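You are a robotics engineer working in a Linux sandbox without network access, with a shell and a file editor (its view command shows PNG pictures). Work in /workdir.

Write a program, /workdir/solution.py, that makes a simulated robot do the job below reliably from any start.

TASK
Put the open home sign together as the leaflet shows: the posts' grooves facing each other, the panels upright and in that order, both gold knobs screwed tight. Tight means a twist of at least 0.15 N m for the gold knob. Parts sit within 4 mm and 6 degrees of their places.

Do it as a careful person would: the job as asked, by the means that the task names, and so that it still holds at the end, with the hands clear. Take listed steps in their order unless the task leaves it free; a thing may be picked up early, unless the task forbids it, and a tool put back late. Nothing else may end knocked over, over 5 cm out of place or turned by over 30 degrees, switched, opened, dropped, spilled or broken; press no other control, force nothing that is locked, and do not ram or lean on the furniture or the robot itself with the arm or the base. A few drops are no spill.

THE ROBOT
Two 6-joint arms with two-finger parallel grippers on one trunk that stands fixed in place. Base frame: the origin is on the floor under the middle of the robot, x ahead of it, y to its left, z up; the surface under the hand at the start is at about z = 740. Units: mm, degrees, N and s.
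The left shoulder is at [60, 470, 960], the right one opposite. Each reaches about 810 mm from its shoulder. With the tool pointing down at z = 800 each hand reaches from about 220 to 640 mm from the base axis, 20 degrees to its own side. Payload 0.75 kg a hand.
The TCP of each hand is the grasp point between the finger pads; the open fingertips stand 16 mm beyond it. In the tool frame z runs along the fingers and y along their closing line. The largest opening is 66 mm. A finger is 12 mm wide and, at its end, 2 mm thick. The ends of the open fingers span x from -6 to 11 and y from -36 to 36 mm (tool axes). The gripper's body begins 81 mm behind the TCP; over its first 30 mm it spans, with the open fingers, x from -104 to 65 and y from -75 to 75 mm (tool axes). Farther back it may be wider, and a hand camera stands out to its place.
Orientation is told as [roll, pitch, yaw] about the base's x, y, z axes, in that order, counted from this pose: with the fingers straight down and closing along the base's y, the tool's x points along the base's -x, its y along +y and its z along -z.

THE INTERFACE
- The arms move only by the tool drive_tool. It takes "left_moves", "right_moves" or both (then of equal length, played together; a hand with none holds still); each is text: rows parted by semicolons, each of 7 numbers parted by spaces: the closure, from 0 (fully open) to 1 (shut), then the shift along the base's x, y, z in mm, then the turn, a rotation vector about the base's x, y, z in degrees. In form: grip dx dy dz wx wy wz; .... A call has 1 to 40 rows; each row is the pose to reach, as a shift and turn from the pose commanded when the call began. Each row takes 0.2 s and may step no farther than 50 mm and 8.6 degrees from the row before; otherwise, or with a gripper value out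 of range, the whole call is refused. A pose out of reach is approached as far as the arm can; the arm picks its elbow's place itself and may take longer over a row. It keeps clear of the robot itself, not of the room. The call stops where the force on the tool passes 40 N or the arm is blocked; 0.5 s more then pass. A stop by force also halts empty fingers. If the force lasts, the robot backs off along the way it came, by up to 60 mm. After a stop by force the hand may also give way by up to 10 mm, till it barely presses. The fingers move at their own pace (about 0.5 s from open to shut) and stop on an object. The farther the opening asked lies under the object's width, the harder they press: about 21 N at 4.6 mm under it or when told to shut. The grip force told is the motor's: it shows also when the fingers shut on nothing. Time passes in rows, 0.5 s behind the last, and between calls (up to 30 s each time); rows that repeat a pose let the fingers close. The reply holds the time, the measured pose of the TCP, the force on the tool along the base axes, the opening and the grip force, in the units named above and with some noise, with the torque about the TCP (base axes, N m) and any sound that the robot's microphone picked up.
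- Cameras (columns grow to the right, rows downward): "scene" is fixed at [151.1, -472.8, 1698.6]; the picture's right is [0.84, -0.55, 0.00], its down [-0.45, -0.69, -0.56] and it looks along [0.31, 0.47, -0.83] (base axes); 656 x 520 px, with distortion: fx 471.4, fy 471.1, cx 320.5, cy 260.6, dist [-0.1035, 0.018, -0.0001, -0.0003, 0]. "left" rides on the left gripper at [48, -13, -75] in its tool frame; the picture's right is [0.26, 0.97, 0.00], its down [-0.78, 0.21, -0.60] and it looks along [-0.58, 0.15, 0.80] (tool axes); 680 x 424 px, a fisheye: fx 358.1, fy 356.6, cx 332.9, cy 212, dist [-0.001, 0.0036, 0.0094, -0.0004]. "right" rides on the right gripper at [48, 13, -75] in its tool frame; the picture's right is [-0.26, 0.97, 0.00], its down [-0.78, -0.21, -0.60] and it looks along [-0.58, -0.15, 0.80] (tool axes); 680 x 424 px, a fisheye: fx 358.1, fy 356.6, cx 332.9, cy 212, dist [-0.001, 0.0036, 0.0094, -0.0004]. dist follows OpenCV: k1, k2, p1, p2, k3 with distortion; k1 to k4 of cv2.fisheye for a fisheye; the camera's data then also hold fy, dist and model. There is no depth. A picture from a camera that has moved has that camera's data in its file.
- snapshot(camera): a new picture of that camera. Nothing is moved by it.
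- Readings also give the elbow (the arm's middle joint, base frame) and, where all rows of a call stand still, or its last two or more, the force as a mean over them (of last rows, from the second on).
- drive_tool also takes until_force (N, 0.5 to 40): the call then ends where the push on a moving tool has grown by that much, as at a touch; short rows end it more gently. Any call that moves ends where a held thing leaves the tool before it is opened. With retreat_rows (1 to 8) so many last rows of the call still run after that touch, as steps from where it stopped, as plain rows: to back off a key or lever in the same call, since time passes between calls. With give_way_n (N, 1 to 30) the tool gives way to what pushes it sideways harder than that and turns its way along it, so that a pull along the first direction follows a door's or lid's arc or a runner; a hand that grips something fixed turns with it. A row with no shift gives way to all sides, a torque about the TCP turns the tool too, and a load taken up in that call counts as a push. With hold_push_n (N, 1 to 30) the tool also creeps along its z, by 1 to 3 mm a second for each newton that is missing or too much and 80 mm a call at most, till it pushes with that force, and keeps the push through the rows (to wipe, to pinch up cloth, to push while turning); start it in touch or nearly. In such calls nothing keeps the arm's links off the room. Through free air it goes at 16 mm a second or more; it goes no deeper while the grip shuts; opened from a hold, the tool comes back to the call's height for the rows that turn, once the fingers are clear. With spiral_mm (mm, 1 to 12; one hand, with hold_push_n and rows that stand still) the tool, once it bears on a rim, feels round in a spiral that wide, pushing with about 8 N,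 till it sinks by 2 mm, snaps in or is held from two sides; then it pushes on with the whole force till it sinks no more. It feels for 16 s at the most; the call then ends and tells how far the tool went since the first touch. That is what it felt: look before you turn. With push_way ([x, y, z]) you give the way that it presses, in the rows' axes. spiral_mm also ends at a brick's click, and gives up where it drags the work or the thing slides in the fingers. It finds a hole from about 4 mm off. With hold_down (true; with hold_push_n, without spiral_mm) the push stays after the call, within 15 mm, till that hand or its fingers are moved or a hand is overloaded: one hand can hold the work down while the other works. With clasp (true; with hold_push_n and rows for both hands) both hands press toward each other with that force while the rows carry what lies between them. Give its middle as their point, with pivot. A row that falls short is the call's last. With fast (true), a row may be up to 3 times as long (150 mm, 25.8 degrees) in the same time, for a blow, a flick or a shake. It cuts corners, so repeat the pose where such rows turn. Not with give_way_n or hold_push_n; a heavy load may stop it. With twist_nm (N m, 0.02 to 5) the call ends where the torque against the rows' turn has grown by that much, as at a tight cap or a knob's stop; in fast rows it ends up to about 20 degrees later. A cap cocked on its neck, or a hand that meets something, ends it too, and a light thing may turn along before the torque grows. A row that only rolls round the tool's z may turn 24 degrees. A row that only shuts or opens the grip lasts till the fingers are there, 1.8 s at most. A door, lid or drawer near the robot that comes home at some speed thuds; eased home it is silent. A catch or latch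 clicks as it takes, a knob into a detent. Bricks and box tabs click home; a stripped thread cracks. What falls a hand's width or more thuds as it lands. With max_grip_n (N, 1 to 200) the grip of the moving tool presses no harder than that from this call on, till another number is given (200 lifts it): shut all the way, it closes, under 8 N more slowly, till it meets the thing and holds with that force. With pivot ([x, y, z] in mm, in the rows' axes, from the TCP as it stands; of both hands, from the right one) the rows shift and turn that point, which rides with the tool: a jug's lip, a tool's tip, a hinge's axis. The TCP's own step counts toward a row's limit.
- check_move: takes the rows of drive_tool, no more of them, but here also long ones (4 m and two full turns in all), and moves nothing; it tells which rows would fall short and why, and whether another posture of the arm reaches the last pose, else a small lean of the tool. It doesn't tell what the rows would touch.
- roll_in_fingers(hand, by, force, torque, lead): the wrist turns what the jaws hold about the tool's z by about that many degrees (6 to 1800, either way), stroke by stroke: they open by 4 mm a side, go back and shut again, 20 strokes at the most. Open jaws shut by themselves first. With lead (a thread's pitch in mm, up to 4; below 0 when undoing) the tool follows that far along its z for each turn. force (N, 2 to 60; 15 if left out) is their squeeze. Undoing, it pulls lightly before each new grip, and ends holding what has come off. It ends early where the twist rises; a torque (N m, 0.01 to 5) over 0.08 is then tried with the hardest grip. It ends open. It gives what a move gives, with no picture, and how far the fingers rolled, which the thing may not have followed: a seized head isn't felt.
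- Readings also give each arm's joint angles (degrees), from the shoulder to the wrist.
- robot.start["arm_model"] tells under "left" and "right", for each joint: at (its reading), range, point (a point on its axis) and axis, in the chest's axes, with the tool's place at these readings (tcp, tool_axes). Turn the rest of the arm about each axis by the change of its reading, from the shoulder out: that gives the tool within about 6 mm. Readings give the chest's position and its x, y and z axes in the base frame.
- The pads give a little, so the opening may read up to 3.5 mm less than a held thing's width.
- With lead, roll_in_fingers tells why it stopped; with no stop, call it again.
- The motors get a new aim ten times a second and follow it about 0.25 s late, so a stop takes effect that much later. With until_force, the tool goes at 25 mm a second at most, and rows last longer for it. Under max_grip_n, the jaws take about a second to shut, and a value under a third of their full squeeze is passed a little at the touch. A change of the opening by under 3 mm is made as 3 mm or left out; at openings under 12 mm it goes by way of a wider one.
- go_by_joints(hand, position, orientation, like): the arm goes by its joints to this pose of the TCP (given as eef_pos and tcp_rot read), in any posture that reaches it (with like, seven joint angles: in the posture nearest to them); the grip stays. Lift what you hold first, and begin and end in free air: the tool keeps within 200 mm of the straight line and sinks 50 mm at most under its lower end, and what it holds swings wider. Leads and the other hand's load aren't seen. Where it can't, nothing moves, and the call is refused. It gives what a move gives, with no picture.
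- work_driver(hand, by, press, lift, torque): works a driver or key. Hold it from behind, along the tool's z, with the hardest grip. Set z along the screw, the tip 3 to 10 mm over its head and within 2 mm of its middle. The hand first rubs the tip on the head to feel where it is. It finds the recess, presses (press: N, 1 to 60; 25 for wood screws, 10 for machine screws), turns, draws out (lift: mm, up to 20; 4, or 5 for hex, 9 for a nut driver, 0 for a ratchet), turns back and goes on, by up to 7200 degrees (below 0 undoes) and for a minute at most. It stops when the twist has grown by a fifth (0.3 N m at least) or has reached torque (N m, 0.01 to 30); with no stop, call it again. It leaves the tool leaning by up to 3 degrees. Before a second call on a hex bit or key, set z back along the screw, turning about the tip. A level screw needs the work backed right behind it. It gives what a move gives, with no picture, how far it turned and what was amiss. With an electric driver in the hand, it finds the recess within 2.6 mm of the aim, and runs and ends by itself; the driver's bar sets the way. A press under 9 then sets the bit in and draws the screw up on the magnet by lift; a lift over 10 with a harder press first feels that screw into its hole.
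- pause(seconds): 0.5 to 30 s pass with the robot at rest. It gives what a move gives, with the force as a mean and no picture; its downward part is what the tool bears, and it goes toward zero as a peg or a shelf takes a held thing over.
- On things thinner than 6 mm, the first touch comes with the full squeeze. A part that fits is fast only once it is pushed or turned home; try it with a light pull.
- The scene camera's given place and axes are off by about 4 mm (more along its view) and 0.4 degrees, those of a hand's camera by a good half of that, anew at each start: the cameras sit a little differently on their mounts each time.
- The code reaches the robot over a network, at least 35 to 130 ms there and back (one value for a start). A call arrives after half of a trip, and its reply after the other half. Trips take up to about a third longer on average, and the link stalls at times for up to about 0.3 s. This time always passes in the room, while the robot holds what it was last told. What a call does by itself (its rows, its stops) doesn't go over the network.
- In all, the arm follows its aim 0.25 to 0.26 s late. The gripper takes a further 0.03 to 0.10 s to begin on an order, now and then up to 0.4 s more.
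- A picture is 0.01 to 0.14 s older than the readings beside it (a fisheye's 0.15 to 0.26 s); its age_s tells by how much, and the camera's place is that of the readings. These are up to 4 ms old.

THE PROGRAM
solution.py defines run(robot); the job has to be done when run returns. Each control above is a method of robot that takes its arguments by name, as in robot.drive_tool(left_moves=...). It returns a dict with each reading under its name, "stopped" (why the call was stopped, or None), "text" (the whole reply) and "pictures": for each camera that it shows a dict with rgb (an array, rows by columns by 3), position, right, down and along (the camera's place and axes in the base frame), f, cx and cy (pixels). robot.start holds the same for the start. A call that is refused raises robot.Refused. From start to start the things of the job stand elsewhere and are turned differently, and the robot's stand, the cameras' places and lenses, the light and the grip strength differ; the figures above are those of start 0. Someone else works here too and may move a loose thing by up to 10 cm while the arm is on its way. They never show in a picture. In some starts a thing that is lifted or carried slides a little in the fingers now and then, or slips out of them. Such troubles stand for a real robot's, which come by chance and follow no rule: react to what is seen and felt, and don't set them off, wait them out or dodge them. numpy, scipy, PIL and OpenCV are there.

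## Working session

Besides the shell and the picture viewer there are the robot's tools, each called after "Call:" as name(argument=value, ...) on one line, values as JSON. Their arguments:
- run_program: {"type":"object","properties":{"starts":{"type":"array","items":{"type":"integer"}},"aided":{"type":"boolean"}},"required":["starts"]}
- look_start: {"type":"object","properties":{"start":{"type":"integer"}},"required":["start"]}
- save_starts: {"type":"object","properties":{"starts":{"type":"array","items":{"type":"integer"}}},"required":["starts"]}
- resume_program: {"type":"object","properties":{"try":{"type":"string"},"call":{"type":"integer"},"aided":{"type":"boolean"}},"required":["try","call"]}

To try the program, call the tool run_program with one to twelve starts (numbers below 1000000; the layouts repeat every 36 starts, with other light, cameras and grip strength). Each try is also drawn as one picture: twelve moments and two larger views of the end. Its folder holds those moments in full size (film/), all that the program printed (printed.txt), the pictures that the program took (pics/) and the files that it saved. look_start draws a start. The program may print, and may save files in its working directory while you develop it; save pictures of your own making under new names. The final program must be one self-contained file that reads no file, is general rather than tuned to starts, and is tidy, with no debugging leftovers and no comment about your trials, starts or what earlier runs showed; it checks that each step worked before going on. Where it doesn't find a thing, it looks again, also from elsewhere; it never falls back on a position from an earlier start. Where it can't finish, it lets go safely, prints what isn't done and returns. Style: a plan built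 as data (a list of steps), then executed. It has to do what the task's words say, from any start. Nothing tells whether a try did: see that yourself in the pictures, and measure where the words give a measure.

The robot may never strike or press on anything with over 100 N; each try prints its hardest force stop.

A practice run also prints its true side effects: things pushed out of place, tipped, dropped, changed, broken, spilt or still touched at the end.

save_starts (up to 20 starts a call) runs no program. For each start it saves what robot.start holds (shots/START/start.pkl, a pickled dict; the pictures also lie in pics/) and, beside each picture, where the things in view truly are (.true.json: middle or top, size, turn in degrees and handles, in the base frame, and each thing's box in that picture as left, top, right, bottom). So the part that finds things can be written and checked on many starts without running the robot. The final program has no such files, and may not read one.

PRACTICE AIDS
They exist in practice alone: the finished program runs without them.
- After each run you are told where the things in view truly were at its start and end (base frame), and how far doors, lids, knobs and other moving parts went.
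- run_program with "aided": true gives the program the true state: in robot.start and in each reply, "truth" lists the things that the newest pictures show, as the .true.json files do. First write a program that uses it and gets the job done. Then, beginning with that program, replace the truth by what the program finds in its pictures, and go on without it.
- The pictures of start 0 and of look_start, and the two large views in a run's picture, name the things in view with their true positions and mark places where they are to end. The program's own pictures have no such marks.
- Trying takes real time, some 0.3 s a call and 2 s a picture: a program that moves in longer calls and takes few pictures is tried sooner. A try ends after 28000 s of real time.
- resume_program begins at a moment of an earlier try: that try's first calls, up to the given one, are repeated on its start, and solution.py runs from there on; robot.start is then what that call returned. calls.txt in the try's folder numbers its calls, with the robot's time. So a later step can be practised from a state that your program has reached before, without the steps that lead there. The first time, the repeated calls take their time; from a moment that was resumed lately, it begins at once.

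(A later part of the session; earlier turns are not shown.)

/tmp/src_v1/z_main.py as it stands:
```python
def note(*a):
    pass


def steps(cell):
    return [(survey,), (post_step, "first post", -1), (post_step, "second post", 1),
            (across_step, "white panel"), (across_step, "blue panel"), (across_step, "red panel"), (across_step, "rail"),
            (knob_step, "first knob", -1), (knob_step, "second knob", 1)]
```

```bash
cd /workdir; cat src/i_plan.py
```

```text
# ---------------------------------------------------------------- choosing grasps

Move = namedtuple("Move", "cost arm grasp goal final")
Handling = namedtuple("Handling", "width opening")

# Width between the fingers, and their opening on the way in and out.
HANDLING = {"post": Handling(POST_WIDTH, 46.0), "rail": Handling(RAIL_SIZE[1], 52.0),
            "knob": Handling(2 * KNOB_RADIUS, 50.0), **{name: Handling(PANEL_THICKNESS, 30.0) for name in PANELS}}
POST_TOP = SOCKET_FLOOR + POST_HEIGHT
SEAT_HEIGHTS = {"post": SOCKET_FLOOR, "white panel": 24.0, "blue panel": 56.0, "red panel": 124.0,
                "rail": POST_TOP, "knob": POST_TOP + RAIL_SIZE[2]}
SEATED = spread((0.4, 0.4, 0.2), (0.25, 0.25, 0.8))
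RELAY_COST = {"post": 4.0, "knob": 2.0, "rail": 4.0}
KNOB_GRIP_HEIGHT = 9.5


def mouth_height(kind, holder):
    """The z at which a part's underside meets what it goes into, or the table."""
    if holder and holder.kind == "foot" and kind != "post":
        return TABLE_Z + SOCKET_FLOOR + (POST_HEIGHT if kind in PANELS else STUD_TOP)
    return TABLE_Z + (holder.hull.points[:, 2].max() if holder else 0)


def clear_height(kind, holder):
    """The z at which a part's underside is safely over its holder."""
    among_studs = holder and holder.kind == "foot" and kind in PANELS
    return mouth_height(kind, holder) + (28 if among_studs else 14 if holder else 25)


def seat(kind, end=0, quarters=0):
    """A part's pose in the foot's frame; end is -1 or 1 for the posts and knobs, whose x then points inward."""
    return flat(end * SOCKET_X, 0, SEAT_HEIGHTS[kind], (quarters + 2 * (end > 0)) * np.pi / 2)


def hand_skin(opening):
    return np.vstack([ARM_SKINS[2]] + [FINGER_SKINS[sign] + (0, sign * opening / 2, 0) for sign in (1, -1)])


def shortfall(kind, grasp):
    """How far above its seat a panel has to be let go so that the hand stays off the posts."""
    points = carry(seat(kind) @ grasp, hand_skin(HANDLING[kind].opening))
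    near = points[(np.abs(np.abs(points[:, 0]) - SOCKET_X) < POST_WIDTH / 2 + 9) & (np.abs(points[:, 1]) < 19)]
    return max(0.0, SOCKET_FLOOR + STUD_TOP + 7 - near[:, 2].min()) if len(near) else 0.0


def grasp_choices(kind):
    """Tool poses in a part's frame, and what each costs."""
    tilts, offsets, yaws, pad = (-30, -20, -10, 0, 10, 20, 30, 40), (0,), (0, 180), PAD
    if kind == "post":
        height, yaws = 122.0, (0, 90, 180, 270)
    elif kind == "knob":
        height, yaws, tilts, pad = KNOB_GRIP_HEIGHT, range(0, 360, 20), (0, 15, 30, 42, 52), PAD * UP
    elif kind == "rail":
        height, offsets = 8.0, (-30, -15, 0, 15, 30)
    else:
        height, offsets = PANELS[kind][1] - 9.0, (-40, -25, -12, 0, 12, 25, 40)
    poses, costs = [], []
    for tilt, offset, yaw in itertools.product(tilts, offsets, yaws):
        poses.append(frame((offset, 0, height), about_z(yaw * DEG) @ about_y(-tilt * DEG) @ TOOL_DOWN) @ frame(-pad))
        cost = 0.4 * (tilt / 20) ** 2 + (offset / (20 if kind == "rail" else 45)) ** 2 + 0.4 * (kind == "post" and yaw % 180 != 0)
        costs.append(cost + (0.04 * shortfall(kind, poses[-1]) if kind in PANELS else 0))
    return np.array(poses), np.array(costs)


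GRASPS = {kind: grasp_choices(kind) for kind in HANDLING}


def strain(arm, tools, rise, spare):
    """Cost of working at these tool poses and at rise mm above them; infinite out of reach."""
    cost = 0
    for poses in (tools, raised(tools, rise)):
        span = arm.link.span(arm.unbent(poses))
        near = span < arm.STRETCH - spare
        near[near] = arm.reaches(poses[near], spare)
        cost = np.maximum(cost, np.where(near, np.square(np.maximum(span - 555, 0) / 40), np.inf))
    return cost


def holds(cell, kind, poses, rise, spare=0.0):
    """Cost of holding a part at these poses: the two last axes are for the arm and the grasp."""
    tools = poses[..., None, :, :] @ GRASPS[kind][0]
    return np.stack([strain(arm, tools, rise, spare) for arm in cell.arms.values()], -2) + GRASPS[kind][1] / 2


def room_at(cell, arm, thing, holder):
    """The room for a hand that takes the thing from this holder, or puts it there."""
    near = cell.family(holder) if holder is cell["foot"] and thing.kind != "post" else [holder]
    return Room(arm, (thing, *near, arm.other, "table"), HANDLING[thing.kind].opening, loaded=False)


def crowding(room, tool):
    clearance = room.clearance(room.arm.joints(tool), 20)
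    low = carry(tool, ARM_SKINS[2])[:, 2].min() - TABLE_Z
    return np.inf if min(clearance, low) < 4 else (20 - clearance) / 10


def takes(cell, thing, spare=0.0):
    """Cost of taking the thing from where it is, for each arm and grasp; the hand must have room."""
    pose = thing.pose
    cost = holds(cell, thing.kind, pose, clear_height(thing.kind, thing.parent) - pose[2, 3], spare)
    for arm, costs in zip(cell.arms.values(), cost):
        room = room_at(cell, arm, thing, thing.parent)
        for k in np.flatnonzero(np.isfinite(costs)):
            costs[k] += crowding(room, pose @ GRASPS[thing.kind][0][k])
    return cost


def puts(cell, kind, poses, spare=0.0):
    """Cost of fitting a part at these seats; a knob needs the tool upright."""
    cost = holds(cell, kind, poses, clear_height(kind, cell["foot"]) - TABLE_Z - SEAT_HEIGHTS[kind], spare)
    return np.where(GRASPS[kind][0][:, 2, 2] < -0.999, cost, np.inf) if kind == "knob" else cost


def least(cost):
    return cost.min((-2, -1))


def best_move(cell, thing, goals, stops, direct):
    """The best first move that brings the thing to one of the goals, at once or by way of a stop."""
    kind, take, poses = thing.kind, takes(cell, thing), np.array([*goals, *stops])
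    put = puts(cell, kind, np.array(goals))
    cost = take + put + (0 if direct else np.inf)
    if len(stops):
        stop = holds(cell, kind, np.array(stops), 32.0, 5.0)
        onward = least(stop + np.minimum(put.min(0), put.min((0, 1)) + 3)) + RELAY_COST[kind]
        cost = np.vstack([cost, take + stop + onward[:, None, None]])
    arms, best = list(cell.arms.values()), None
    rooms = {(arm, final): room_at(cell, arm, thing, cell["foot"] if final or kind == "post" else None)
             for arm in arms for final in (False, True)}
    for g, a, k in zip(*np.unravel_index(np.argsort(cost, axis=None)[:400], cost.shape)):
        if cost[g, a, k] < (best.cost if best else np.inf):
            grasp, final = GRASPS[kind][0][k], g < len(goals)
            total = cost[g, a, k] + crowding(rooms[arms[a], final], poses[g] @ grasp)
            if total < (best.cost if best else np.inf):
                best = Move(total, arms[a], grasp, poses[g], final)
    if best is None:
        raise Trouble(f"no grasp brings the {thing} to its place")
    return best


def post_orders(cell, take_costs, ends, feet, spare):
    """For each post and free socket to begin with: the cost of standing all the posts, that post and that end."""
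    put = {end: [puts(cell, "post", feet @ seat("post", end, quarters), spare) for quarters in range(4)] for end in ends}

    def cost(post, end, free):
        take = take_costs[post]
        relays = [least(take + stop) + least(stop + put[end][0]) for other in free for stop in put[other]]
        return np.minimum(least(take + put[end][0]), np.min(relays, 0) + RELAY_COST["post"])

    return [(cost(post, end, ends) + sum(cost(other, -end, [-end]) for other in take_costs if other is not post), post, end)
            for post in take_costs for end in ends]


def panel_work(cell, take_costs, feet, spare):
    """The cost of sliding in all the panels, for either way that they may face."""
    return np.array([sum(least(take_costs[name] + puts(cell, name, feet @ seat(name, 0, quarters), spare)) for name in PANELS)
                     for quarters in (0, 2)])


# ---------------------------------------------------------------- where to build, and how to get the foot there

def floor_space(cell, ignore):
    """For each cell of the grid, the distance to the nearest thing on the table."""
    taken = np.zeros(GRID_POINTS.shape[:2], np.uint8)
    for thing in cell.known():
        if thing not in ignore and not isinstance(thing.parent, Arm):
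            corners = (carry(thing.pose, thing.hull.points)[:, :2] - GRID_ORIGIN) / GRID
            cv2.fillConvexPoly(taken, cv2.convexHull(np.round(corners[:, ::-1]).astype(np.int32)), 1)
    return (ndimage.distance_transform_edt(taken == 0) * GRID).astype(np.float32)


def at_places(field, places):
    return sample(field, (places[..., ::-1] - GRID_ORIGIN[::-1]) / GRID)


def poses_of(states):
    """Poses on the table from rows of x, y and yaw."""
    poses = np.tile(np.eye(4), states.shape[:-1] + (1, 1))
    poses[..., :2, 3], poses[..., 2, 3] = states[..., :2], TABLE_Z
    poses[..., 0, 0] = poses[..., 1, 1] = np.cos(states[..., 2])
    poses[..., 1, 0], poses[..., 0, 1] = np.sin(states[..., 2]), -np.sin(states[..., 2])
    return poses


def spread_out(states, points):
    """Where the points of a flat shape lie for each state."""
    places = states[..., None, 0] + 1j * states[..., None, 1] + np.exp(1j * states[..., None, 2]) * (points @ (1, 1j))
    return np.stack([places.real, places.imag], -1)


def rests(cell, thing, course=()):
    """Where the thing may wait for a new grasp: a post in a socket, others on the table, off the foot's course."""
    foot = cell["foot"]
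    if thing.kind == "post":
        taken = [np.sign(other.value[0, 3]) for other in cell.family(foot)[1:] if other is not thing]
        return [foot.pose @ seat("post", end, quarters) for end in (-1, 1) if end not in taken for quarters in range(4)]
    if thing.kind in PANELS:
        return []
    states = np.array(list(itertools.product(range(250, 560, 30), range(-360, 361, 30), np.arange(8) * np.pi / 4)))
    rim = spread_out(states, border(*np.ptp(thing.hull.points, axis=0)[:2], 20.0))
    free = (at_places(floor_space(cell, [thing]), rim).min(1) > 32) & (on_table(cell, rim).min(1) > 25)
    for state in course:
        free &= foot.hull.distance(carry(inverse(poses_of(state)), raised(poses_of(states), 5)[:, :3, 3])) > 60
    return poses_of(states[free])


Tow = namedtuple("Tow", "arm end states")


class Siting:
    """Finds a place for the foot from which the arms can do everything, and the tows that lead there.

    The foot is towed by shut fingertips in a socket. It follows like a trailer.
    """

    CELL = np.array([16.0, 16.0, 7.5 * DEG])
    CORNER = np.array([240.0, -320.0, 0.0])
    SHAPE = (22, 41, 24)
    RIM = border(*FOOT_SIZE[:2], 24.0)
    TRAILER, STEP = 250.0, 12.0

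    def __init__(self, cell):
        self.cell, self.foot = cell, cell["foot"]
        self.knobs = [thing for thing in cell.known() if thing.kind == "knob"]
        self.space = floor_space(cell, self.knobs + [self.foot])
        self.edge = on_table(cell, GRID_POINTS).astype(np.float32)
        self.take = {thing: takes(cell, thing, 3.0) for thing in cell.known() if thing.kind in HANDLING}
        states = self.CORNER + np.moveaxis(np.indices(self.SHAPE), 0, -1) * self.CELL
        cost = self.work(states.reshape(-1, 3), 6.0).reshape(self.SHAPE)
        worst = ndimage.maximum_filter(cost, 3, mode=("nearest", "nearest", "wrap"))
        self.costs = (cost + np.minimum(worst, cost + 5)) / 2

    def state(self):
        return np.r_[self.foot.place[:2], yaw_of(self.foot.pose)]

    def work(self, states, spare):
        """What it costs to build the sign with the foot in these states."""
        cell, rim = self.cell, spread_out(states, self.RIM)
        fit = (at_places(self.space, rim).min(1) > 2 * spare) & (at_places(self.edge, rim).min(1) > spare - 4)
        ends = spread_out(states, np.array([(-SOCKET_X, 0), (SOCKET_X, 0)]))
        reach = [np.linalg.norm(ends - arm.link.shoulder[:2], axis=2) for arm in cell.arms.values()]
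        fit &= np.minimum(*reach).max(1) < 580
        feet = poses_of(states[fit])
        posts = {thing: take for thing, take in self.take.items() if thing.kind == "post"}
        cost = np.min([order[0] for order in post_orders(cell, posts, (-1, 1), feet, spare)], 0)
        cost += panel_work(cell, {name: self.take[cell[name]] for name in PANELS}, feet, spare).min(0)
        cost += sum(least(puts(cell, "knob", feet @ seat("knob", end), spare)) for end in (-1, 1))
        rail, put = self.take[cell["rail"]], np.minimum(*[puts(cell, "rail", feet @ seat("rail", 0, k), spare) for k in (0, 2)])
        cost += np.minimum(least(rail + put), rail.min() + least(put) + RELAY_COST["rail"] + 3)
        costs = np.full(len(states), np.inf)
        costs[fit] = cost
        return costs

    def index(self, states):
        cells = np.round((states - self.CORNER) / self.CELL).astype(int)
        return np.ravel_multi_index(np.moveaxis(cells, -1, 0), self.SHAPE, mode=("clip", "clip", "wrap"))

    def crossed(self, states):
        """For each knob, whether the foot would come too near it."""
        to = np.array([knob.place[:2] @ (1, 1j) for knob in self.knobs]) - (states[..., :2] @ (1, 1j))[..., None]
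        to = to * np.exp(-1j * states[..., 2:])
        return np.hypot(np.maximum(np.abs(to.real) - FOOT_SIZE[0] / 2, 0), np.maximum(np.abs(to.imag) - FOOT_SIZE[1] / 2, 0)) < 30

    def rays(self, states, steps=22):
        """The states along straight tows from each state, by either socket, in every direction."""
        ends, ways = np.array([-1, 1])[:, None], np.exp(2j * np.pi * np.arange(24) / 24)
        axis = (np.exp(1j * states[:, 2])[:, None, None] * ends) * np.ones(24)
        pin = (states[:, :2] @ (1, 1j))[:, None, None] + axis * SOCKET_X
        out, pins, steady = [], [], (axis * ways.conj()).real > -0.6
        for _ in range(steps):
            wheel, pin = pin - axis * self.TRAILER, pin + ways * self.STEP
            axis = (pin - wheel) / np.abs(pin - wheel)
            middle = pin - axis * SOCKET_X
            out.append(np.stack([middle.real, middle.imag, np.angle(axis * ends)], -1))
            pins.append(np.stack([pin.real, pin.imag], -1))
        return np.stack(out, 3), np.stack(pins, 3), steady

    def tows(self):
        """Best first: the cost of towing and building, and the tows."""
        arms, start = list(self.cell.arms.values()), self.state()
        posts = np.array([thing.place[:2] for thing in self.take if thing.kind == "post"])
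        rim = spread_out(start, self.RIM)
        room, edge = min(14.0, at_places(self.space, rim).min() - 1), min(-20.0, at_places(self.edge, rim).min() - 1)
        good = self.costs < self.costs.min() + 3
        farness = ndimage.distance_transform_edt(~np.tile(good, 3), (16, 16, 25))[..., self.SHAPE[2]:2 * self.SHAPE[2]]
        beam, results = [(0.0, start, np.zeros(len(self.knobs), bool), [])], []
        for _ in range(4):
            paid, states, cleared, paths = zip(*beam)
            rays, pins, steady = self.rays(np.array(states))
            rim = spread_out(rays, self.RIM)
            space = at_places(self.space, rim).min(-1)
            free = steady[..., None] & (space > room) & (at_places(self.edge, rim).min(-1) > edge)
            free &= np.linalg.norm(pins[..., None, :] - posts, axis=-1).min(-1) > 80
            crossed = np.logical_or.accumulate(self.crossed(rays), 3) | np.array(cleared)[:, None, None, None]
            cost = np.array(paid)[:, None, None, None] + np.cumsum(0.06 + 0.01 * np.maximum(28 - space, 0), 3)
            cost = cost + RELAY_COST["knob"] * (crossed.sum(-1) - np.sum(cleared, 1)[:, None, None, None])
            by_arm = []
            for arm in arms:
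                distance = np.linalg.norm(pins - arm.link.shoulder[:2], axis=-1)
                far = np.maximum.accumulate(np.where(free & (distance < 625), np.maximum(distance - 580, 0) / 40, np.inf), 3)
                by_arm.append(cost + far + 1.0)
            cost, which, cells = np.min(by_arm, 0), np.argmin(by_arm, 0), self.index(rays)
            cost[..., 0] = np.inf

            def entry(k):
                b, e, _, n = k = np.unravel_index(k, cost.shape)
                tow = Tow(arms[which[k]], 2 * e - 1, np.vstack([states[b], rays[k[:3]][:n + 1]]))
                return cost[k], rays[k], crossed[k], paths[b] + [tow]

            total = (cost + self.costs.flat[cells]).ravel()
            results += [(total[k], entry(k)[3]) for k in np.argsort(total)[:12] if np.isfinite(total[k])]
            order = np.argsort((cost + 0.02 * farness.flat[cells]).ravel())[:np.isfinite(cost).sum()]
            coarse = np.round(rays.reshape(-1, 3)[order] / (self.CELL * 1.7)) @ (1e6, 1e3, 1)
            beam = [entry(k) for k in order[np.sort(np.unique(coarse, return_index=True)[1])[:150]]]
            if not beam:
                break
        return sorted(results, key=lambda result: result[0])
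```

```bash
cd /workdir; cat src/j_skills.py src/z_main.py
```

```text
# ---------------------------------------------------------------- getting to know the table

def calibrate(cell, arm, views):
    """Looks at the table from several sides, which tells the errors of the arm and of its camera."""
    unknowns = np.eye(len(cell.belief.cov))
    wanted = np.vstack([unknowns[arm.offsets.part] * 200, unknowns[arm.camera.part][:3]])
    near = [thing for thing in cell.outlined() if thing.parent is None and thing.kind != "knob"]
    near.sort(key=lambda thing: size(thing.place - arm.link.shoulder))
    good = 0
    for attempt in range(views * 2):
        focus = near[attempt % min(3, len(near))].place
        good += bool(cell.take_view(arm, focus, wanted, 40.0 if good else 70.0))
        if good == views:
            return
    raise Trouble(f"the camera of the {arm} doesn't find the table's things")


def overview(cell):
    """Looks at the table from above with the arms out of the way."""
    for heading in (60, 10):
        for arm in cell.arms.values():
            cell.park(arm, heading)
        cell.look(cell.scene)
        if not cell.missing():
            return


def search(cell):
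    """Looks with the hands' cameras for what the scene camera doesn't show."""
    for x, y in itertools.product((400, 560), (0, 250, -250, 450, -450)):
        if cell.missing():
            focus = np.array([x, y, TABLE_Z])
            arm = min(cell.arms.values(), key=lambda arm: size(arm.link.shoulder - focus))
            cell.take_view(arm, focus, np.eye(len(cell.belief.cov))[arm.offsets.part], 60.0)
    if cell.missing():
        raise Trouble(f"not to be found: {cell.missing()}")


def survey(cell):
    overview(cell)
    if not cell["foot"].known:
        raise Trouble("the foot is not to be found")
    for arm in cell.arms.values():
        calibrate(cell, arm, 5)
        cell.park(arm)
    search(cell)


# ---------------------------------------------------------------- taking a part

def unsettle(thing):
    """Allows for a thing on the table, and what carries it, having moved a little."""
    (thing.parent or thing).loosen(spread((3, 3, 0), (0, 0, 0 if thing.kind == "knob" else 1.5)))
    if thing.parent:
        thing.loosen(spread((1.5 if thing.kind in PANELS else 0.3, 0.3, 0.2), 0.5))


def backed(tool, by):
    return tool @ frame((0, 0, -by))


def apart(first, second):
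    """A measure in mm for how much two poses differ."""
    return size(gap(first, second) * (1, 1, 1, 100, 100, 100))


def come_close(cell, arm, thing, grasp):
    """Brings the hand before the thing and makes sure of the thing's pose. False if it has been moved."""
    before = thing.pose
    cell.park(arm.other)
    cell.go(arm, backed(before @ grasp, 70 if arm.reaches(backed(before @ grasp, 70)) else 45))
    cell.open_wide(arm)
    unsettle(thing)
    seen = cell.look(arm.camera)
    pad = carry(grasp, [PAD, PAD + (30, 0, 0)])
    for _ in range(3):
        wanted = thing.slopes(arm, pad)
        if thing in seen and cell.doubt(wanted) < 0.9:
            break
        seen = cell.take_view(arm, carry(thing.pose, pad[0]), wanted)
    if thing not in seen:
        raise Trouble(f"the {thing} is not to be seen")
    return apart(before, thing.pose) < 15


def reach_for(cell, arm, thing, grasp, opening):
    """Brings the fingers, opened that far, to 25 mm before their pose on the thing."""
    if size((inverse(thing.pose @ grasp) @ arm.pose)[:2, 3]) > 20 or apart(arm.pose, thing.pose @ grasp) > 100:
        cell.go(arm, backed(thing.pose @ grasp, 45))
    arm.grip(opening)
    arm.slide(backed(thing.pose @ grasp, 25))


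def grips(arm, kind):
    return abs(arm.opening - HANDLING[kind].width + 1.5) < 3.0


def take(cell, arm, thing, grasp):
    """Grips the thing and lifts it clear of what holds it."""
    holder, opening = thing.parent, HANDLING[thing.kind].opening
    reach_for(cell, arm, thing, grasp, opening)
    arm.slide(backed(thing.pose @ grasp, 3), 8.0)
    arm.aim(thing.pose @ grasp, tolerance=0.7)
    arm.grip(0)
    note("gripped", thing, arm.opening, arm.miss(thing.pose @ grasp, [PAD]))
    if not grips(arm, thing.kind):
        arm.grip(opening)
        arm.slide(backed(arm.pose, 45))
        raise Trouble(f"the fingers didn't close on the {thing}")
    arm.held, thing.home, thing.seated = thing, (holder, thing.value), False
    thing.hang_on(arm)
    thing.loosen(spread((0.5, 1.5, 0.5), (1.5, 1.0, 2.0)), grasp)
    thing.expect(arm, grasp, spread((np.inf, 0.3, np.inf), (0.6, np.inf, 0.6)))
    arm.slide(raised(arm.pose, max(clear_height(thing.kind, holder) - thing.place[2], 10)), 6.0)
    thing.jolt(0.4)
    if holder:
        holder.loosen(spread((1.5, 1.5, 0), (0, 0, 0.7)))
    cell.look(arm.camera)


# ---------------------------------------------------------------- putting a part in its place

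def tool_for(thing, pose):
    """The tool's pose that puts the held thing at this one."""
    return pose @ inverse(thing.value)


def standing_posts(cell):
    posts = [thing for thing in cell.family(cell["foot"]) if thing.kind == "post"]
    return sorted(posts, key=lambda post: post.value[0, 3])


class Berth:
    """Where a held part is to go: a pose in a holder, or on the table if there is no holder."""

    def __init__(self, cell, thing, holder, place):
        self.thing, self.holder, self.place = thing, holder, place
        self.on_posts = holder is cell["foot"] and thing.kind != "post"
        self.points = np.zeros((1, 3))
        if thing.kind not in ("post", "knob"):
            self.points = np.array([(-SOCKET_X, 0, 0), (SOCKET_X, 0, 0)])
        self.guides = [holder] * len(self.points)
        if self.on_posts:
            self.guides = [standing_posts(cell)[int(x > 0)] for x in carry(place, self.points)[:, 0]]

    def pose(self, height=0.0):
        """The pose at this height over the place; it follows the tops of the posts that guide the part."""
        if self.holder is None:
            return raised(self.place, height)
        place = self.place
        if self.on_posts:
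            tops = np.array([carry(post.value, UP * POST_HEIGHT) for post in self.guides])
            yaw = np.arctan2(*(tops[-1] - tops[0])[1::-1]) if len(tops) > 1 else yaw_of(place)
            place = flat(*tops.mean(0)[:2], place[2, 3], yaw)
        return raised(self.holder.pose @ place, height)

    def tool(self, height=0.0):
        return tool_for(self.thing, self.pose(height))

    def offsets(self, height=0.0):
        return carry(self.thing.pose, self.points) - carry(self.pose(height), self.points)

    def slopes(self):
        return np.array([self.thing.slopes(guide, [point]) for guide, point in zip(self.guides, self.points)])

    def view(self, cell, arm, slopes):
        return cell.take_view(arm, carry(self.thing.pose, self.points.mean(0)), np.vstack(slopes))


def size_up(cell, arm, berth):
    """Has the other hand look till it is sure how the held part lies to its berth."""
    thing, good = arm.held, 0
    thing.jolt(0.25)
    unsettle(berth.holder)
    for post in berth.guides * berth.on_posts:
        post.loosen(spread(0.1, 0.3))
    for attempt in range(8):
        seen = berth.view(cell, arm.other, berth.slopes()[:, :2])
        good += thing in seen and bool({berth.holder, *berth.guides} & set(seen))
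        doubt = cell.doubt(np.vstack(berth.slopes()[:, :2]))
        note("view", thing, thing in seen, doubt)
        if good >= 2 and doubt < 0.3 + 0.07 * attempt:
            return
        if thing not in seen and attempt % 2:
            thing.jolt()
    raise Trouble(f"can't see how the {thing} lies to its place")


def lower(arm, tool, step):
    """Lowers the tool bit by bit to this pose. False if it gets stuck on the way."""
    height = arm.place[2] - tool[2, 3]
    for height in np.linspace(height, -1.0, int(abs(height) / step) + 2)[1:]:
        arm.slide(raised(tool, height), 4.0, free=False)
        if arm.place[2] - tool[2, 3] > max(height, 0) + 3.8:
            note("stuck", height, gap(raised(tool, height), arm.pose) / spread(1, 1))
            return False
    return True


def has_sunk(cell, arm, berth, height):
    """Whether the other hand sees the held part down at this height, rather than caught and turned."""
    seen = cell.look(arm.other.camera)
    for _ in range(3):
        if arm.held in seen:
            note("sunk", berth.offsets(height))
            return berth.offsets(height)[:, 2].max() < 4.5
        arm.held.jolt()
        seen = berth.view(cell, arm.other, berth.slopes()[:, 2:])
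    return False


def insert(cell, arm, berth):
    """Guides the held part into its berth, trying anew where it catches."""
    thing = arm.held
    hover, mouth = (height(thing.kind, berth.holder) - berth.pose()[2, 3] for height in (clear_height, mouth_height))
    end = 5.0 if thing.kind == "knob" else 0.0
    if thing.kind in PANELS and berth.on_posts:
        end = shortfall(thing.kind, inverse(thing.value))
    for attempt in range(6):
        if not arm.reaches(np.array([berth.tool(hover), berth.tool(end)]), -6).all():
            raise Trouble(f"the place of the {thing} is out of reach")
        if apart(arm.pose, berth.tool(hover)) > 12:
            cell.go(arm, berth.tool(hover))
        arm.reserved = [arm.joints(berth.tool(height)) for height in ((hover + end) / 2, end)]
        size_up(cell, arm, berth)
        if apart(arm.pose, berth.tool(hover)) > 20:
            continue
        aside = np.r_[cell.random.normal(0, 0.5, 2), 0] * (attempt > 1)
        points, inside = carry(thing.value, berth.points), max(mouth - 16, end)
        arm.aim(shifted(berth.tool(hover - 2), aside), points, 1.5)
        arm.aim(shifted(berth.tool(mouth + 4), aside), points, 0.6)
        note("aimed", berth.offsets(mouth))
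        if lower(arm, shifted(berth.tool(inside), aside), 5) and has_sunk(cell, arm, berth, inside):
            if inside == end or lower(arm, berth.tool(end), 20):
                return
        arm.slide(raised(arm.pose, hover - berth.offsets()[:, 2].min()), 6.0)
        thing.jolt(0.5)
    raise Trouble(f"the {thing} doesn't go into its place")


def let_go(cell, arm, berth):
    """Opens the fingers and draws them off the part, which is then taken to rest in its berth."""
    thing = arm.held
    arm.relax()
    arm.grip(HANDLING[thing.kind].opening)
    arm.held, arm.reserved = None, []
    if berth.holder:
        thing.put(berth.holder, berth.place, SEATED)
    else:
        thing.put(None, berth.place, spread((3, 3, 0.1), (0.05, 0.05, 0 if thing.kind == "knob" else 2)))
    if thing.kind in PANELS and berth.on_posts:
        arm.slide(raised(arm.pose, clear_height(thing.kind, berth.holder) + 18 - arm.place[2]))
    else:
        arm.slide(backed(arm.pose, 55 if thing.kind == "post" else 36), 10.0)
    cell.open_wide(arm)


def confirm(cell, berth, watchers):
    """Checks by looking that the part has come to rest in its berth."""
    thing = berth.thing
    corners = thing.hull.points if thing.kind != "knob" else berth.points
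    for arm in watchers * 2:
        thing.put(berth.holder, berth.place, SEATED)
        thing.jolt(0.6)
        if thing in berth.view(cell, arm, berth.slopes()):
            off = np.abs(carry(thing.value, corners) - carry(berth.place, corners)).mean(0).max()
            note("placed", thing, off, gap(berth.place, thing.value) / spread(1, 1))
            if off < 2.5:
                thing.put(berth.holder, berth.place, SEATED)
                thing.seated = True
                return
    raise Trouble(f"the {thing} doesn't sit in its place")


def put_down(cell, arm, holder, place):
    berth = Berth(cell, arm.held, holder, place)
    if holder:
        insert(cell, arm, berth)
        let_go(cell, arm, berth)
        confirm(cell, berth, [arm.other, arm])
    else:
        cell.go(arm, berth.tool(25))
        cell.look(arm.camera)
        arm.aim(berth.tool(10), tolerance=1.5)
        lower(arm, berth.tool(-2), 4)
        let_go(cell, arm, berth)
        cell.look(arm.camera)


# ---------------------------------------------------------------- screwing a knob down

ROLL_BACK, ROLL_ON = -160 * DEG, 138 * DEG
TIGHT = 0.15


def tighten(arm):
    """Turns on degree by degree against the knob's stop. Gives the twist that the knob withstood."""
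    twists = []
    while len(twists) < 20 and (len(twists) < 3 or np.median(twists[-3:]) < 2.5 * TIGHT):
        arm.roll(arm.command[5] + DEG, DEG)
        twists.append(arm.twist)
    note("twists", np.array(twists) * 10)
    return np.median(twists[-3:])


def screw_on(cell, arm, place):
    """Sets the held knob on its stud and turns it down stroke by stroke till it is tight."""
    knob, foot = arm.held, cell["foot"]
    roll = arm.joints(tool_for(knob, foot.pose @ place))[5]
    berth = Berth(cell, knob, foot, place @ frame(axes=about_z(roll - ROLL_BACK - 6 * DEG)))
    insert(cell, arm, berth)
    if min(Room(arm, cell.family(foot)).clearance(np.r_[arm.q[:5], roll]) for roll in np.arange(-3, 3.1, 0.5)) < 15:
        cell.park(arm.other)
    grasp = frame(UP * KNOB_GRIP_HEIGHT, TOOL_DOWN) @ frame(-PAD * UP)
    for _ in range(14):
        if arm.roll(ROLL_ON, 8 * DEG, twist_nm=1.6 * TIGHT) and tighten(arm) > 1.7 * TIGHT:
            break
        arm.relax()
        arm.grip(42)
        arm.held = None
        knob.put(foot, berth.place, spread((0.5, 0.5, 4), 0.3))
        arm.roll(ROLL_BACK, 22 * DEG)
        tool = berth.pose() @ grasp
        arm.aim(tool @ frame(axes=about_z(ROLL_BACK - arm.joints(tool)[5])), [PAD * UP], 0.9)
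        arm.grip(0)
        note("stroke", arm.opening, arm.place - tool[:3, 3])
        if not grips(arm, "knob"):
            raise Trouble(f"the {knob} has come off its stud")
        arm.held = knob
    else:
        raise Trouble(f"the {knob} doesn't get tight")
    let_go(cell, arm, berth)
    confirm(cell, berth, [arm.other, arm])


# ---------------------------------------------------------------- towing the foot

FINGERTIP = np.array([3.0, 0.0, 14.0])


def tow_poses(cell, tow):
    """Tool poses along a tow, turned and tilted so that the hand has room; None if it has none."""
    arm, room = tow.arm, Room(tow.arm, (cell["foot"], tow.arm.other, "table"), 0.0)
    pins = spread_out(tow.states, np.array([(tow.end * SOCKET_X, 0)]))[:, 0]
    heading = np.arctan2(*(pins[0] - arm.link.shoulder[:2])[::-1])
    choices = []
    for tilt, yaw, skew in itertools.product((0, 8, 16), range(0, 360, 90), (0, -18, 18)):
        lean = about_z(heading) @ about_y(-tilt * DEG) @ about_z(-heading)
        poses = np.array([frame((*pin, TABLE_Z + FOOT_SIZE[2] - 13), lean @ about_z(state[2] + (yaw + skew) * DEG) @ TOOL_DOWN)
                          for pin, state in zip(pins, tow.states)]) @ frame(-FINGERTIP)
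        if arm.reaches(poses, 4).all() and arm.reaches(backed(poses[[0, -1]], 45)).all():
            joints = np.array([arm.joints(pose) for pose in [*poses[::2], poses[-1]]])
            clearance = min(room.clearance(q, 35) for q in joints)
            if clearance > 14 and np.ptp(joints[:, 5]) < np.pi:
                choices.append((tilt / 8 - clearance / 8 + abs(skew) / 15, poses))
    return min(choices, key=lambda choice: choice[0])[1] if choices else None


def drag(cell, tow, poses):
    """Sets the shut fingertips into a socket and draws the foot along. The aim leads by what the arm trails."""
    arm, foot = tow.arm, cell["foot"]
    grasp = inverse(foot.pose) @ poses[0]
    if not come_close(cell, arm, foot, grasp):
        return
    reach_for(cell, arm, foot, grasp, 0)
    arm.aim(backed(foot.pose @ grasp, 19), [FINGERTIP], 1.5)
    arm.slide(foot.pose @ grasp, 5.0, free=False)
    start, way = poses[0, :3, 3], np.sign(arm.joints(poses[-1]) - arm.q)
    length, course = size(poses[-1, :3, 3] - start), unit(poses[-1, :3, 3] - start)
    aim, done = start.copy(), 0
    note("seated", arm.place - start)
    for _ in range(len(poses) + 12):
        progress = (arm.place - start) @ course
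        done = int(np.clip(round(progress / length * (len(poses) - 1)), 0, len(poses) - 1))
        if progress > length - 4 or arm.place[2] > start[2] + 10 or size(aim - arm.place) > 80:
            break
        aim += np.clip(start + course * min(progress + 16, length + 2) - arm.place, -16, 16)
        aim[2] = np.clip(aim[2], start[2] - 6, start[2])
        q = arm.joints(frame(aim, poses[done, :3, :3]))
        arm.drive(np.linspace(arm.command, q + arm.lag(q, way), 4)[1:])
        note("drag", progress, arm.place - start - course * ((arm.place - start) @ course), aim - arm.place)
    foot.put(None, poses_of(tow.states[done]), spread((6, 6, 0.1), (0.05, 0.05, 1 + 0.5 * done)))
    arm.relax()
    arm.slide(backed(arm.pose, 45))
    cell.open_wide(arm)
    for _ in range(3):
        if foot in cell.take_view(arm, foot.place, foot.slopes(arm, foot.hull.points)):
            note("towed", tow.states[0] / (1, 1, DEG), tow.states[done] / (1, 1, DEG), foot.place, yaw_of(foot.pose) / DEG)
            return
    raise Trouble("the foot is not to be seen")


def site_foot(cell):
    """Tows the foot till the arms can reach all that is to be done on it."""
    for _ in range(12):
        siting = Siting(cell)
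        here = siting.work(siting.state()[None], 1.0)[0]
        for cost, tows in siting.tows():
            if here < cost + 1.5:
                note("sited", here, cost)
                return
            tow = tows[0]._replace(states=tows[0].states[:16])
            poses = tow_poses(cell, tow)
            if poses is not None:
                break
        else:
            if np.isfinite(here):
                return
            raise Trouble("there is no way to get the foot within reach")
        note("plan", here, cost, [(t.arm.side, int(t.end), len(t.states) * 12 - 12) for t in tows])
        course = np.vstack([tow.states for tow in tows])
        in_the_way = [knob for knob, crossed in zip(siting.knobs, siting.crossed(course).any(0)) if crossed]
        if in_the_way:
            station = poses_of(course[-1])
            seats = [station @ seat("knob", end) for end in (-1, 1)]
            carry_on(cell, in_the_way[0], seats, rests(cell, in_the_way[0], course), direct=False)
        else:
            drag(cell, tow, poses)
    raise Trouble("the foot doesn't get within reach")


# ---------------------------------------------------------------- the steps of the job

def carry_on(cell, thing, goals, stops, direct=True):
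    """Takes the thing one move on, to a goal or to a stop on the way. True once it is at a goal."""
    foot = cell["foot"]
    move = best_move(cell, thing, goals, stops, direct)
    note("move", thing, move.cost, move.arm, move.final, "tilt", np.arccos(-move.grasp[2, 2]) / DEG, move.grasp[:3, 3], move.goal[:3, 3])
    place = inverse(foot.pose) @ move.goal
    if not come_close(cell, move.arm, thing, move.grasp):
        return False
    take(cell, move.arm, thing, move.grasp)
    if move.final and thing.kind == "knob":
        screw_on(cell, move.arm, place)
    elif move.final or thing.kind == "post":
        put_down(cell, move.arm, foot, place)
        thing.seated = move.final
    else:
        put_down(cell, move.arm, None, move.goal)
    return move.final


def install(cell, thing, places):
    for _ in range(5):
        if carry_on(cell, thing, [cell["foot"].pose @ place for place in places], rests(cell, thing)):
            return
    raise Trouble(f"the {thing} doesn't get to its place")


def loose(cell, kind):
    return [thing for thing in cell.things.values() if thing.kind == kind and not (thing.seated and thing.parent is cell["foot"])]


def free_ends(cell, kind):
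    taken = [np.sign(thing.value[0, 3]) for thing in cell.family(cell["foot"]) if thing.kind == kind and thing.seated]
    return [end for end in (-1, 1) if end not in taken]


def add_post(cell):
    posts, ends, feet = loose(cell, "post"), free_ends(cell, "post"), cell["foot"].pose[None]
    take_costs = {post: takes(cell, post) for post in posts}
    _, post, end = min(post_orders(cell, take_costs, ends, feet, 0.0), key=lambda order: order[0][0] - 9 * (order[1].parent is cell["foot"]))
    install(cell, post, [seat("post", end)])


def add_panel(cell, name):
    """The panels all face one way: the first one settles which."""
    seated = [cell[other] for other in PANELS if cell[other].seated and cell[other].parent is cell["foot"]]
    quarters = 2 * int(seated[0].value[0, 0] < 0) if seated else np.argmin(
        panel_work(cell, {other: takes(cell, cell[other]) for other in PANELS}, cell["foot"].pose, 0.0)) * 2
    install(cell, cell[name], [seat(name, 0, quarters)])


def add_rail(cell):
    install(cell, cell["rail"], [seat("rail", 0, quarters) for quarters in (0, 2)])


def add_knob(cell):
    knobs, places = loose(cell, "knob"), [seat("knob", end) for end in free_ends(cell, "knob")]
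    put = puts(cell, "knob", cell["foot"].pose @ np.array(places)).min(0)
    install(cell, min(knobs, key=lambda knob: least(takes(cell, knob) + put)), places)


def stand_clear(cell):
    overview(cell)
def note(*a):
    pass


Step = namedtuple("Step", "words action arguments", defaults=[()])

PLAN = [
    Step("find the parts", survey),
    Step("set the foot within reach", site_foot),
    Step("stand the first post in the foot", add_post),
    Step("stand the second post in the foot", add_post),
    Step("slide in the white panel", add_panel, ["white panel"]),
    Step("slide in the blue panel", add_panel, ["blue panel"]),
    Step("slide in the red panel", add_panel, ["red panel"]),
    Step("lay the rail on the posts", add_rail),
    Step("screw the first knob tight", add_knob),
    Step("screw the second knob tight", add_knob),
    Step("take the hands clear", stand_clear),
]


def perform(cell, step):
    step.action(cell, *step.arguments)
    return True
```

```bash
cd /workdir; cat dev/harness.py dev/build.py dev/n.sh dev/calls.py dev/tr.py dev/show.py dev/zoom.py dev/ed.py dev/lib.py dev/common.py dev/t9.py; ls runs | tail -20
```

```text
import pickle, traceback, base64, zlib, time
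np.set_printoptions(precision=1,suppress=True,linewidth=200)
class Rec:
    def __init__(s,r,start): s.r=r; s.start=start; s.log=[]; s.Refused=r.Refused; s.truth=r.start.get('truth'); s.t=0
    def __getattr__(s,n):
        def f(**kw):
            o=getattr(s.r,n)(**kw); s.truth=o.get('truth') or s.truth; s.t=o.get('time_s',s.t)
            s.log.append((n,kw,{k:({c:{a:b for a,b in p.items() if a!='rgb'} for c,p in v.items()} if k=='pictures' else v) for k,v in o.items()})); return o
        return f
def note(*a): print('[%d]'%(len(REC.log)+BASE),*[('%.2f'%x if isinstance(x,float) else str(x).replace('\n','')) for x in a],flush=True)
def freeze(cell):
    r=cell.robot; cell.robot=None; memo={}
    for c in [cell.scene]+[a.camera for a in cell.arms.values()]: c.lens={k:v for k,v in c.lens.items() if k!='rgb'}
    ids={id(n):k for k,n in enumerate(cell.belief.nodes)}
    ref=lambda v:('node',ids[id(v)]) if id(v) in ids else tuple(map(ref,v)) if isinstance(v,tuple) else v
    st=dict(cov=cell.belief.cov,table=cell.table.points if cell.table else None,
        nodes=[{k:ref(v) for k,v in vars(n).items() if k not in('belief','cell','solids','hull','link')} for n in cell.belief.nodes],
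        extra={k:v for k,v in vars(cell).items() if isinstance(v,(int,float,str,bool))},
        start={k:({c:{a:(b if a!='rgb' else b.shape) for a,b in p.items()} for c,p in v.items()} if k=='pictures' else v) for k,v in r.start.items()})
    cell.robot=r; return pickle.dumps(st)
def thaw(data,robot):
    st=pickle.loads(data)
    for p in st['start']['pictures'].values(): p['rgb']=np.zeros(p['rgb'],np.uint8)
    rec=Rec(robot,st['start']); cell=Cell(rec); cell.belief.cov=st['cov']; vars(cell).update(st['extra'])
    if st['table'] is not None: cell.table=Solid(st['table'],TABLE,False)
    for n,d in zip(cell.belief.nodes,st['nodes']):
        de=lambda v:v if not isinstance(v,tuple) else cell.belief.nodes[v[1]] if isinstance(v[0],str) else tuple(map(de,v))
        for k,v in d.items(): setattr(n,k,de(v))
    return cell
_fit=Cell.fit; FITS=[]
def fit(self,picture,things):
    r=_fit(self,picture,things)
    if len(things)>4 or not r[0]:
        n=len(REC.log)+BASE; FITS.append((n,picture.camera.name,str(r)))
        th=[a.held for a in self.arms.values() if a.held]
        if th and REC.truth: note(picture.camera.name,held_error(self,th[0],REC.truth),th[0] in r[0])
        if r[1]: note('astray',picture.camera.name,r[1],'seen',len(r[0]))
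        cv2.imwrite('o%03d_%s.jpg'%(n,picture.camera.name),overlay(picture,2)[...,::-1],[1,88])
    return r
Cell.fit=fit
def run(robot):
    global REC,BASE
    BASE=0; first=0
    if RESUME: BASE,first,data=RESUME; cell=thaw(zlib.decompress(base64.b64decode(data)),robot)
    else: cell=Cell(Rec(robot,robot.start))
    REC=cell.robot; states={}; end='ALL DONE'; import io,contextlib; out=io.StringIO()
    with contextlib.redirect_stdout(out):
      try:
        for k,step in list(enumerate(PLAN))[first:LAST]:
            states[k]=(len(REC.log)+BASE,freeze(cell)); t0=time.process_time()
            note('STEP',k,step.words)
            if not perform(cell,step): end='GAVE UP at %d'%k; break
            if REC.truth and k==0: note(versus(cell,REC.truth))
            note('cpu %.0f t %.0f'%(time.process_time()-t0,REC.t))
        else: states[k+1]=(len(REC.log)+BASE,freeze(cell))
      except Exception as e: print(traceback.format_exc()[-1200:]); end='FAIL step %d call %d: %r'%(k,len(REC.log)+BASE,e)
    states['end']=(len(REC.log)+BASE,freeze(cell))
    pickle.dump((BASE,states,REC.log,FITS),open('log.pkl','wb')); t=out.getvalue(); open('notes.txt','w').write(t)
    print(end[:200],'| stuck',t.count('stuck'),'tows',t.count('towed'),'trouble',t.count('TROUBLE'))
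import sys,glob,pickle,zlib,base64,argparse
p=argparse.ArgumentParser(); p.add_argument('--resume',nargs=2); p.add_argument('--last',type=int); p.add_argument('--extra'); p.add_argument('--final',action='store_true'); a=p.parse_args()
s=''.join(open(f).read().rstrip('\n')+'\n\n\n' for f in sorted(glob.glob('/workdir/src/[a-z]_*.py'))).rstrip('\n')+'\n'
if not a.final:
    r=None
    if a.resume:
        st=pickle.load(open(f'/workdir/runs/{a.resume[0]}/log.pkl','rb'))[1]; k=int(a.resume[1])
        r=(st[k][0],k,base64.b64encode(zlib.compress(st[k][1])).decode()); print('resume at call',r[0])
    s+=open('/workdir/dev/tools.py').read()+open('/workdir/dev/harness.py').read()+f'RESUME={r!r}\nLAST={a.last}\n'
    if a.extra: s+=open(a.extra).read()
open('/workdir/solution.py','w').write(s)
#!/bin/bash
# n.sh run from to [exclude]
sed 's/Match(points=\([0-9]*\), share=\([0-9.]\{1,4\}\)[0-9]*)/\1:\2/g; s/  */ /g' /workdir/runs/$1/notes.txt | awk -F'[][]' -v a=$2 -v b=$3 '$2+0>=a && $2+0<=b && /^\[/' | grep -v -E "${4:-drag|found|astray}" | cut -c1-170
from lib import *
run=sys.argv[1]; B,st,log,F=pickle.load(open(f'/workdir/runs/{run}/log.pkl','rb'))
lo,hi,side=int(sys.argv[2]),int(sys.argv[3]),sys.argv[4]
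np.set_printoptions(precision=1)
for k,(n,kw,o) in enumerate(log):
    k+=B+1
    if lo<=k<=hi and n!='snapshot':
        rows=kw.get(side+'_moves','').split(';'); last=np.array(rows[-1].split(),float)
        print(k,n[:5],len(rows),last,'pos',o[side+'_eef_pos'],'rot',o[side+'_tcp_rot'],'F',o.get(side+'_mean force',o[side+'_contact_force']),'w',o[side+'_gripper_width'],(o['stopped'] or '')[:150])
from lib import *
import sys
run=sys.argv[1]; B,st,log,F=pickle.load(open(f'/workdir/runs/{run}/log.pkl','rb'))
lo,hi=int(sys.argv[2]),int(sys.argv[3]); pat=sys.argv[4].split(',')
for k,(n,kw,o) in enumerate(log):
    k+=B+1
    if lo<=k<=hi and o.get('truth') and n=='snapshot':
        print(k,n,kw.get('camera'),[(t['name'].split()[-1][:4] if 'panel' not in t['name'] else t['name'][:4],t['centre'],t['yaw'],t.get('foot_top_z')) for t in o['truth'] if any(p in t['name'] for p in pat)])
import sys,glob,cv2,numpy as np
sys.path.insert(0,'/workdir/dev')
from common import *
run=sys.argv[1]; z=float(sys.argv[2]); ims=[]
for a in sys.argv[3:]:
    n,*c=a.split(':')
    f=glob.glob(f'/workdir/runs/{run}/o{int(n):03d}_*.jpg')[0]; im=cv2.imread(f)[...,::-1]
    if c:
        x0,y0,x1,y1=[int(v)*2 for v in c[0].split(',')]; im=im[y0:y1,x0:x1]
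    im=cv2.resize(im,None,fx=z/2,fy=z/2,interpolation=cv2.INTER_AREA if z<2 else cv2.INTER_CUBIC); cv2.putText(im,n,(3,16),0,.6,(255,255,0),2); ims.append(im)
save('s',tile(ims,max(1,min(len(ims),1500//ims[0].shape[1]))))
from lib import *
import glob
src=open('/workdir/dev/harness.py').read(); exec(src[:src.index('_fit=Cell.fit')])
class NoRobot:
    Refused=Exception; start={}
def state(run,k):
    B,st,log,F=pickle.load(open(f'/workdir/runs/{run}/log.pkl','rb')); return thaw(st[k][1],NoRobot()),B,log
def shots(run):
    B,st,log,F=pickle.load(open(f'/workdir/runs/{run}/log.pkl','rb'))
    fs=sorted(glob.glob(f'/workdir/runs/{run}/pics/*.png')); fs=[f for f in fs if not f.split('/')[-1].startswith('000')]
    sn=[(k+B+1,kw['camera'],{**log[k-1][2],**o}) for k,(n,kw,o) in enumerate(log) if n=='snapshot']
    return sn,fs
def sub(p,a,b):
    p='/workdir/'+p; s=open(p).read(); assert s.count(a)==1,(p,a,s.count(a)); open(p,'w').write(s.replace(a,b))
def between(p,a,b,new):
    p='/workdir/'+p; s=open(p).read(); i=s.index(a); j=s.index(b,i+1) if b else len(s); open(p,'w').write(s[:i]+new+s[j:])
import glob as _g, os
os.environ.setdefault('OPENBLAS_NUM_THREADS','1')
for _f in sorted(_g.glob('/workdir/src/[a-z]_*.py')): exec(compile(open(_f).read(),_f,'exec'))
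import pickle, json, time, sys
from common import load, truth, save, tile
exec(open('/workdir/dev/tools.py').read())
np.set_printoptions(precision=2,suppress=True,linewidth=200)
import pickle, json, numpy as np, cv2
def load(s): return pickle.load(open(f'/workdir/shots/{s}/start.pkl','rb'))
def truth(s):
    th={}
    for c in ['scene','left','right']:
        for t in json.load(open(f'/workdir/shots/{s}/pics/000_{c}.true.json'))['things']:
            th[(t['name'],tuple(t['centre']))]=t
    return [th[k] for k in sorted(th)]
def save(name,rgb): cv2.imwrite(f'/workdir/view/{name}.png',np.ascontiguousarray(rgb[...,::-1]) if rgb.ndim==3 else rgb)
def tile(ims,nc):
    h=max(i.shape[0] for i in ims); w=max(i.shape[1] for i in ims)
    nr=(len(ims)+nc-1)//nc
    out=np.zeros((h*nr,w*nc,3),np.uint8)
    for k,i in enumerate(ims):
        if i.ndim==2: i=np.dstack([i]*3)
        out[k//nc*h:k//nc*h+i.shape[0],k%nc*w:k%nc*w+i.shape[1]]=i
    return out
from lib import *
class Fake:
    def __init__(s,st): s.start=st
def truecell(s):
    st=load(s); cell=Cell(Fake(st))
    pic=Picture(cell.scene,st['pictures']['scene']['rgb']); find_table(cell,pic)
    kn=['first knob','second knob']
    for t in truth(s):
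        k=KIND[t['name']]
        if k in ('post',*PANELS): continue
        th=cell[kn.pop() if k=='knob' else k]; th.put(None,true_pose(t),spread(5,1)); th.known=True; stock(cell,th)
    find(cell,pic,cell['leaflet'])
    return cell
def draw(cell,tows=(),label=''):
    k=2.4; im=np.full((int(640/k),int(1100/k),3),255,np.uint8)
    to=lambda P:np.array([[(600-p[1])/k,(820-p[0])/k] for p in P]).astype(np.int32)
    cv2.fillConvexPoly(im,cv2.convexHull(to(cell.table.points)),(170,220,220))
    for a in cell.arms.values(): cv2.circle(im,tuple(map(int,to([a.link.shoulder])[0])),int(565/k),(200,200,0),1)
    for th in cell.known(): cv2.fillConvexPoly(im,cv2.convexHull(to(carry(th.pose,th.hull.points))),{'foot':(120,120,120),'knob':(200,150,0),'block':(200,150,100),'stand':(200,150,100),'blue panel':(0,0,255),'red panel':(255,0,0)}.get(th.kind,(250,250,250)))
    for n,t in enumerate(tows):
        cv2.polylines(im,[to(spread_out(t.states[-1],np.array([(135,50),(135,-50),(-135,-50),(-135,50)])))],True,(0,0,0) if n==len(tows)-1 else (150,150,150),1)
        cv2.polylines(im,[to(spread_out(t.states,np.array([(100.*t.end,0)]))[:,0])],False,(255,0,255) if t.arm.side=='left' else (0,130,0),2)
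    cv2.putText(im,label,(2,14),0,.5,(255,0,0),1); return im
if __name__=='__main__':
  ims=[]
  for s in map(int,sys.argv[1:]):
    cell=truecell(s); t0=time.time(); S=Siting(cell); t1=time.time(); R=S.tows(); here=S.work(S.state()[None],1.0)[0]
    print(s,'%.0f+%.0fs'%(t1-t0,time.time()-t1),'here %.1f best %.1f feasible %d'%(here,S.costs.min(),np.isfinite(S.costs).sum()),'plan %.1f'%R[0][0] if R else None,[(t.arm.side[0],int(t.end),len(t.states)*12-12) for t in R[0][1]] if R else '',flush=True)
    ims.append(draw(cell,R[0][1] if R else (),'%d %.1f'%(s,R[0][0] if R else -1)))
    pickle.dump(ims[-1],open(f'/tmp/plan{s}.pkl','wb'))
008_start33
008_start7
009_start11
010_start24
010_start7
011_start7
012_start15
013_start15
014_start15
015_start15
016_start15
017_start15
018_start0
018_start1
018_start3
018_start4
019_start0
019_start1
019_start3
019_start4
```

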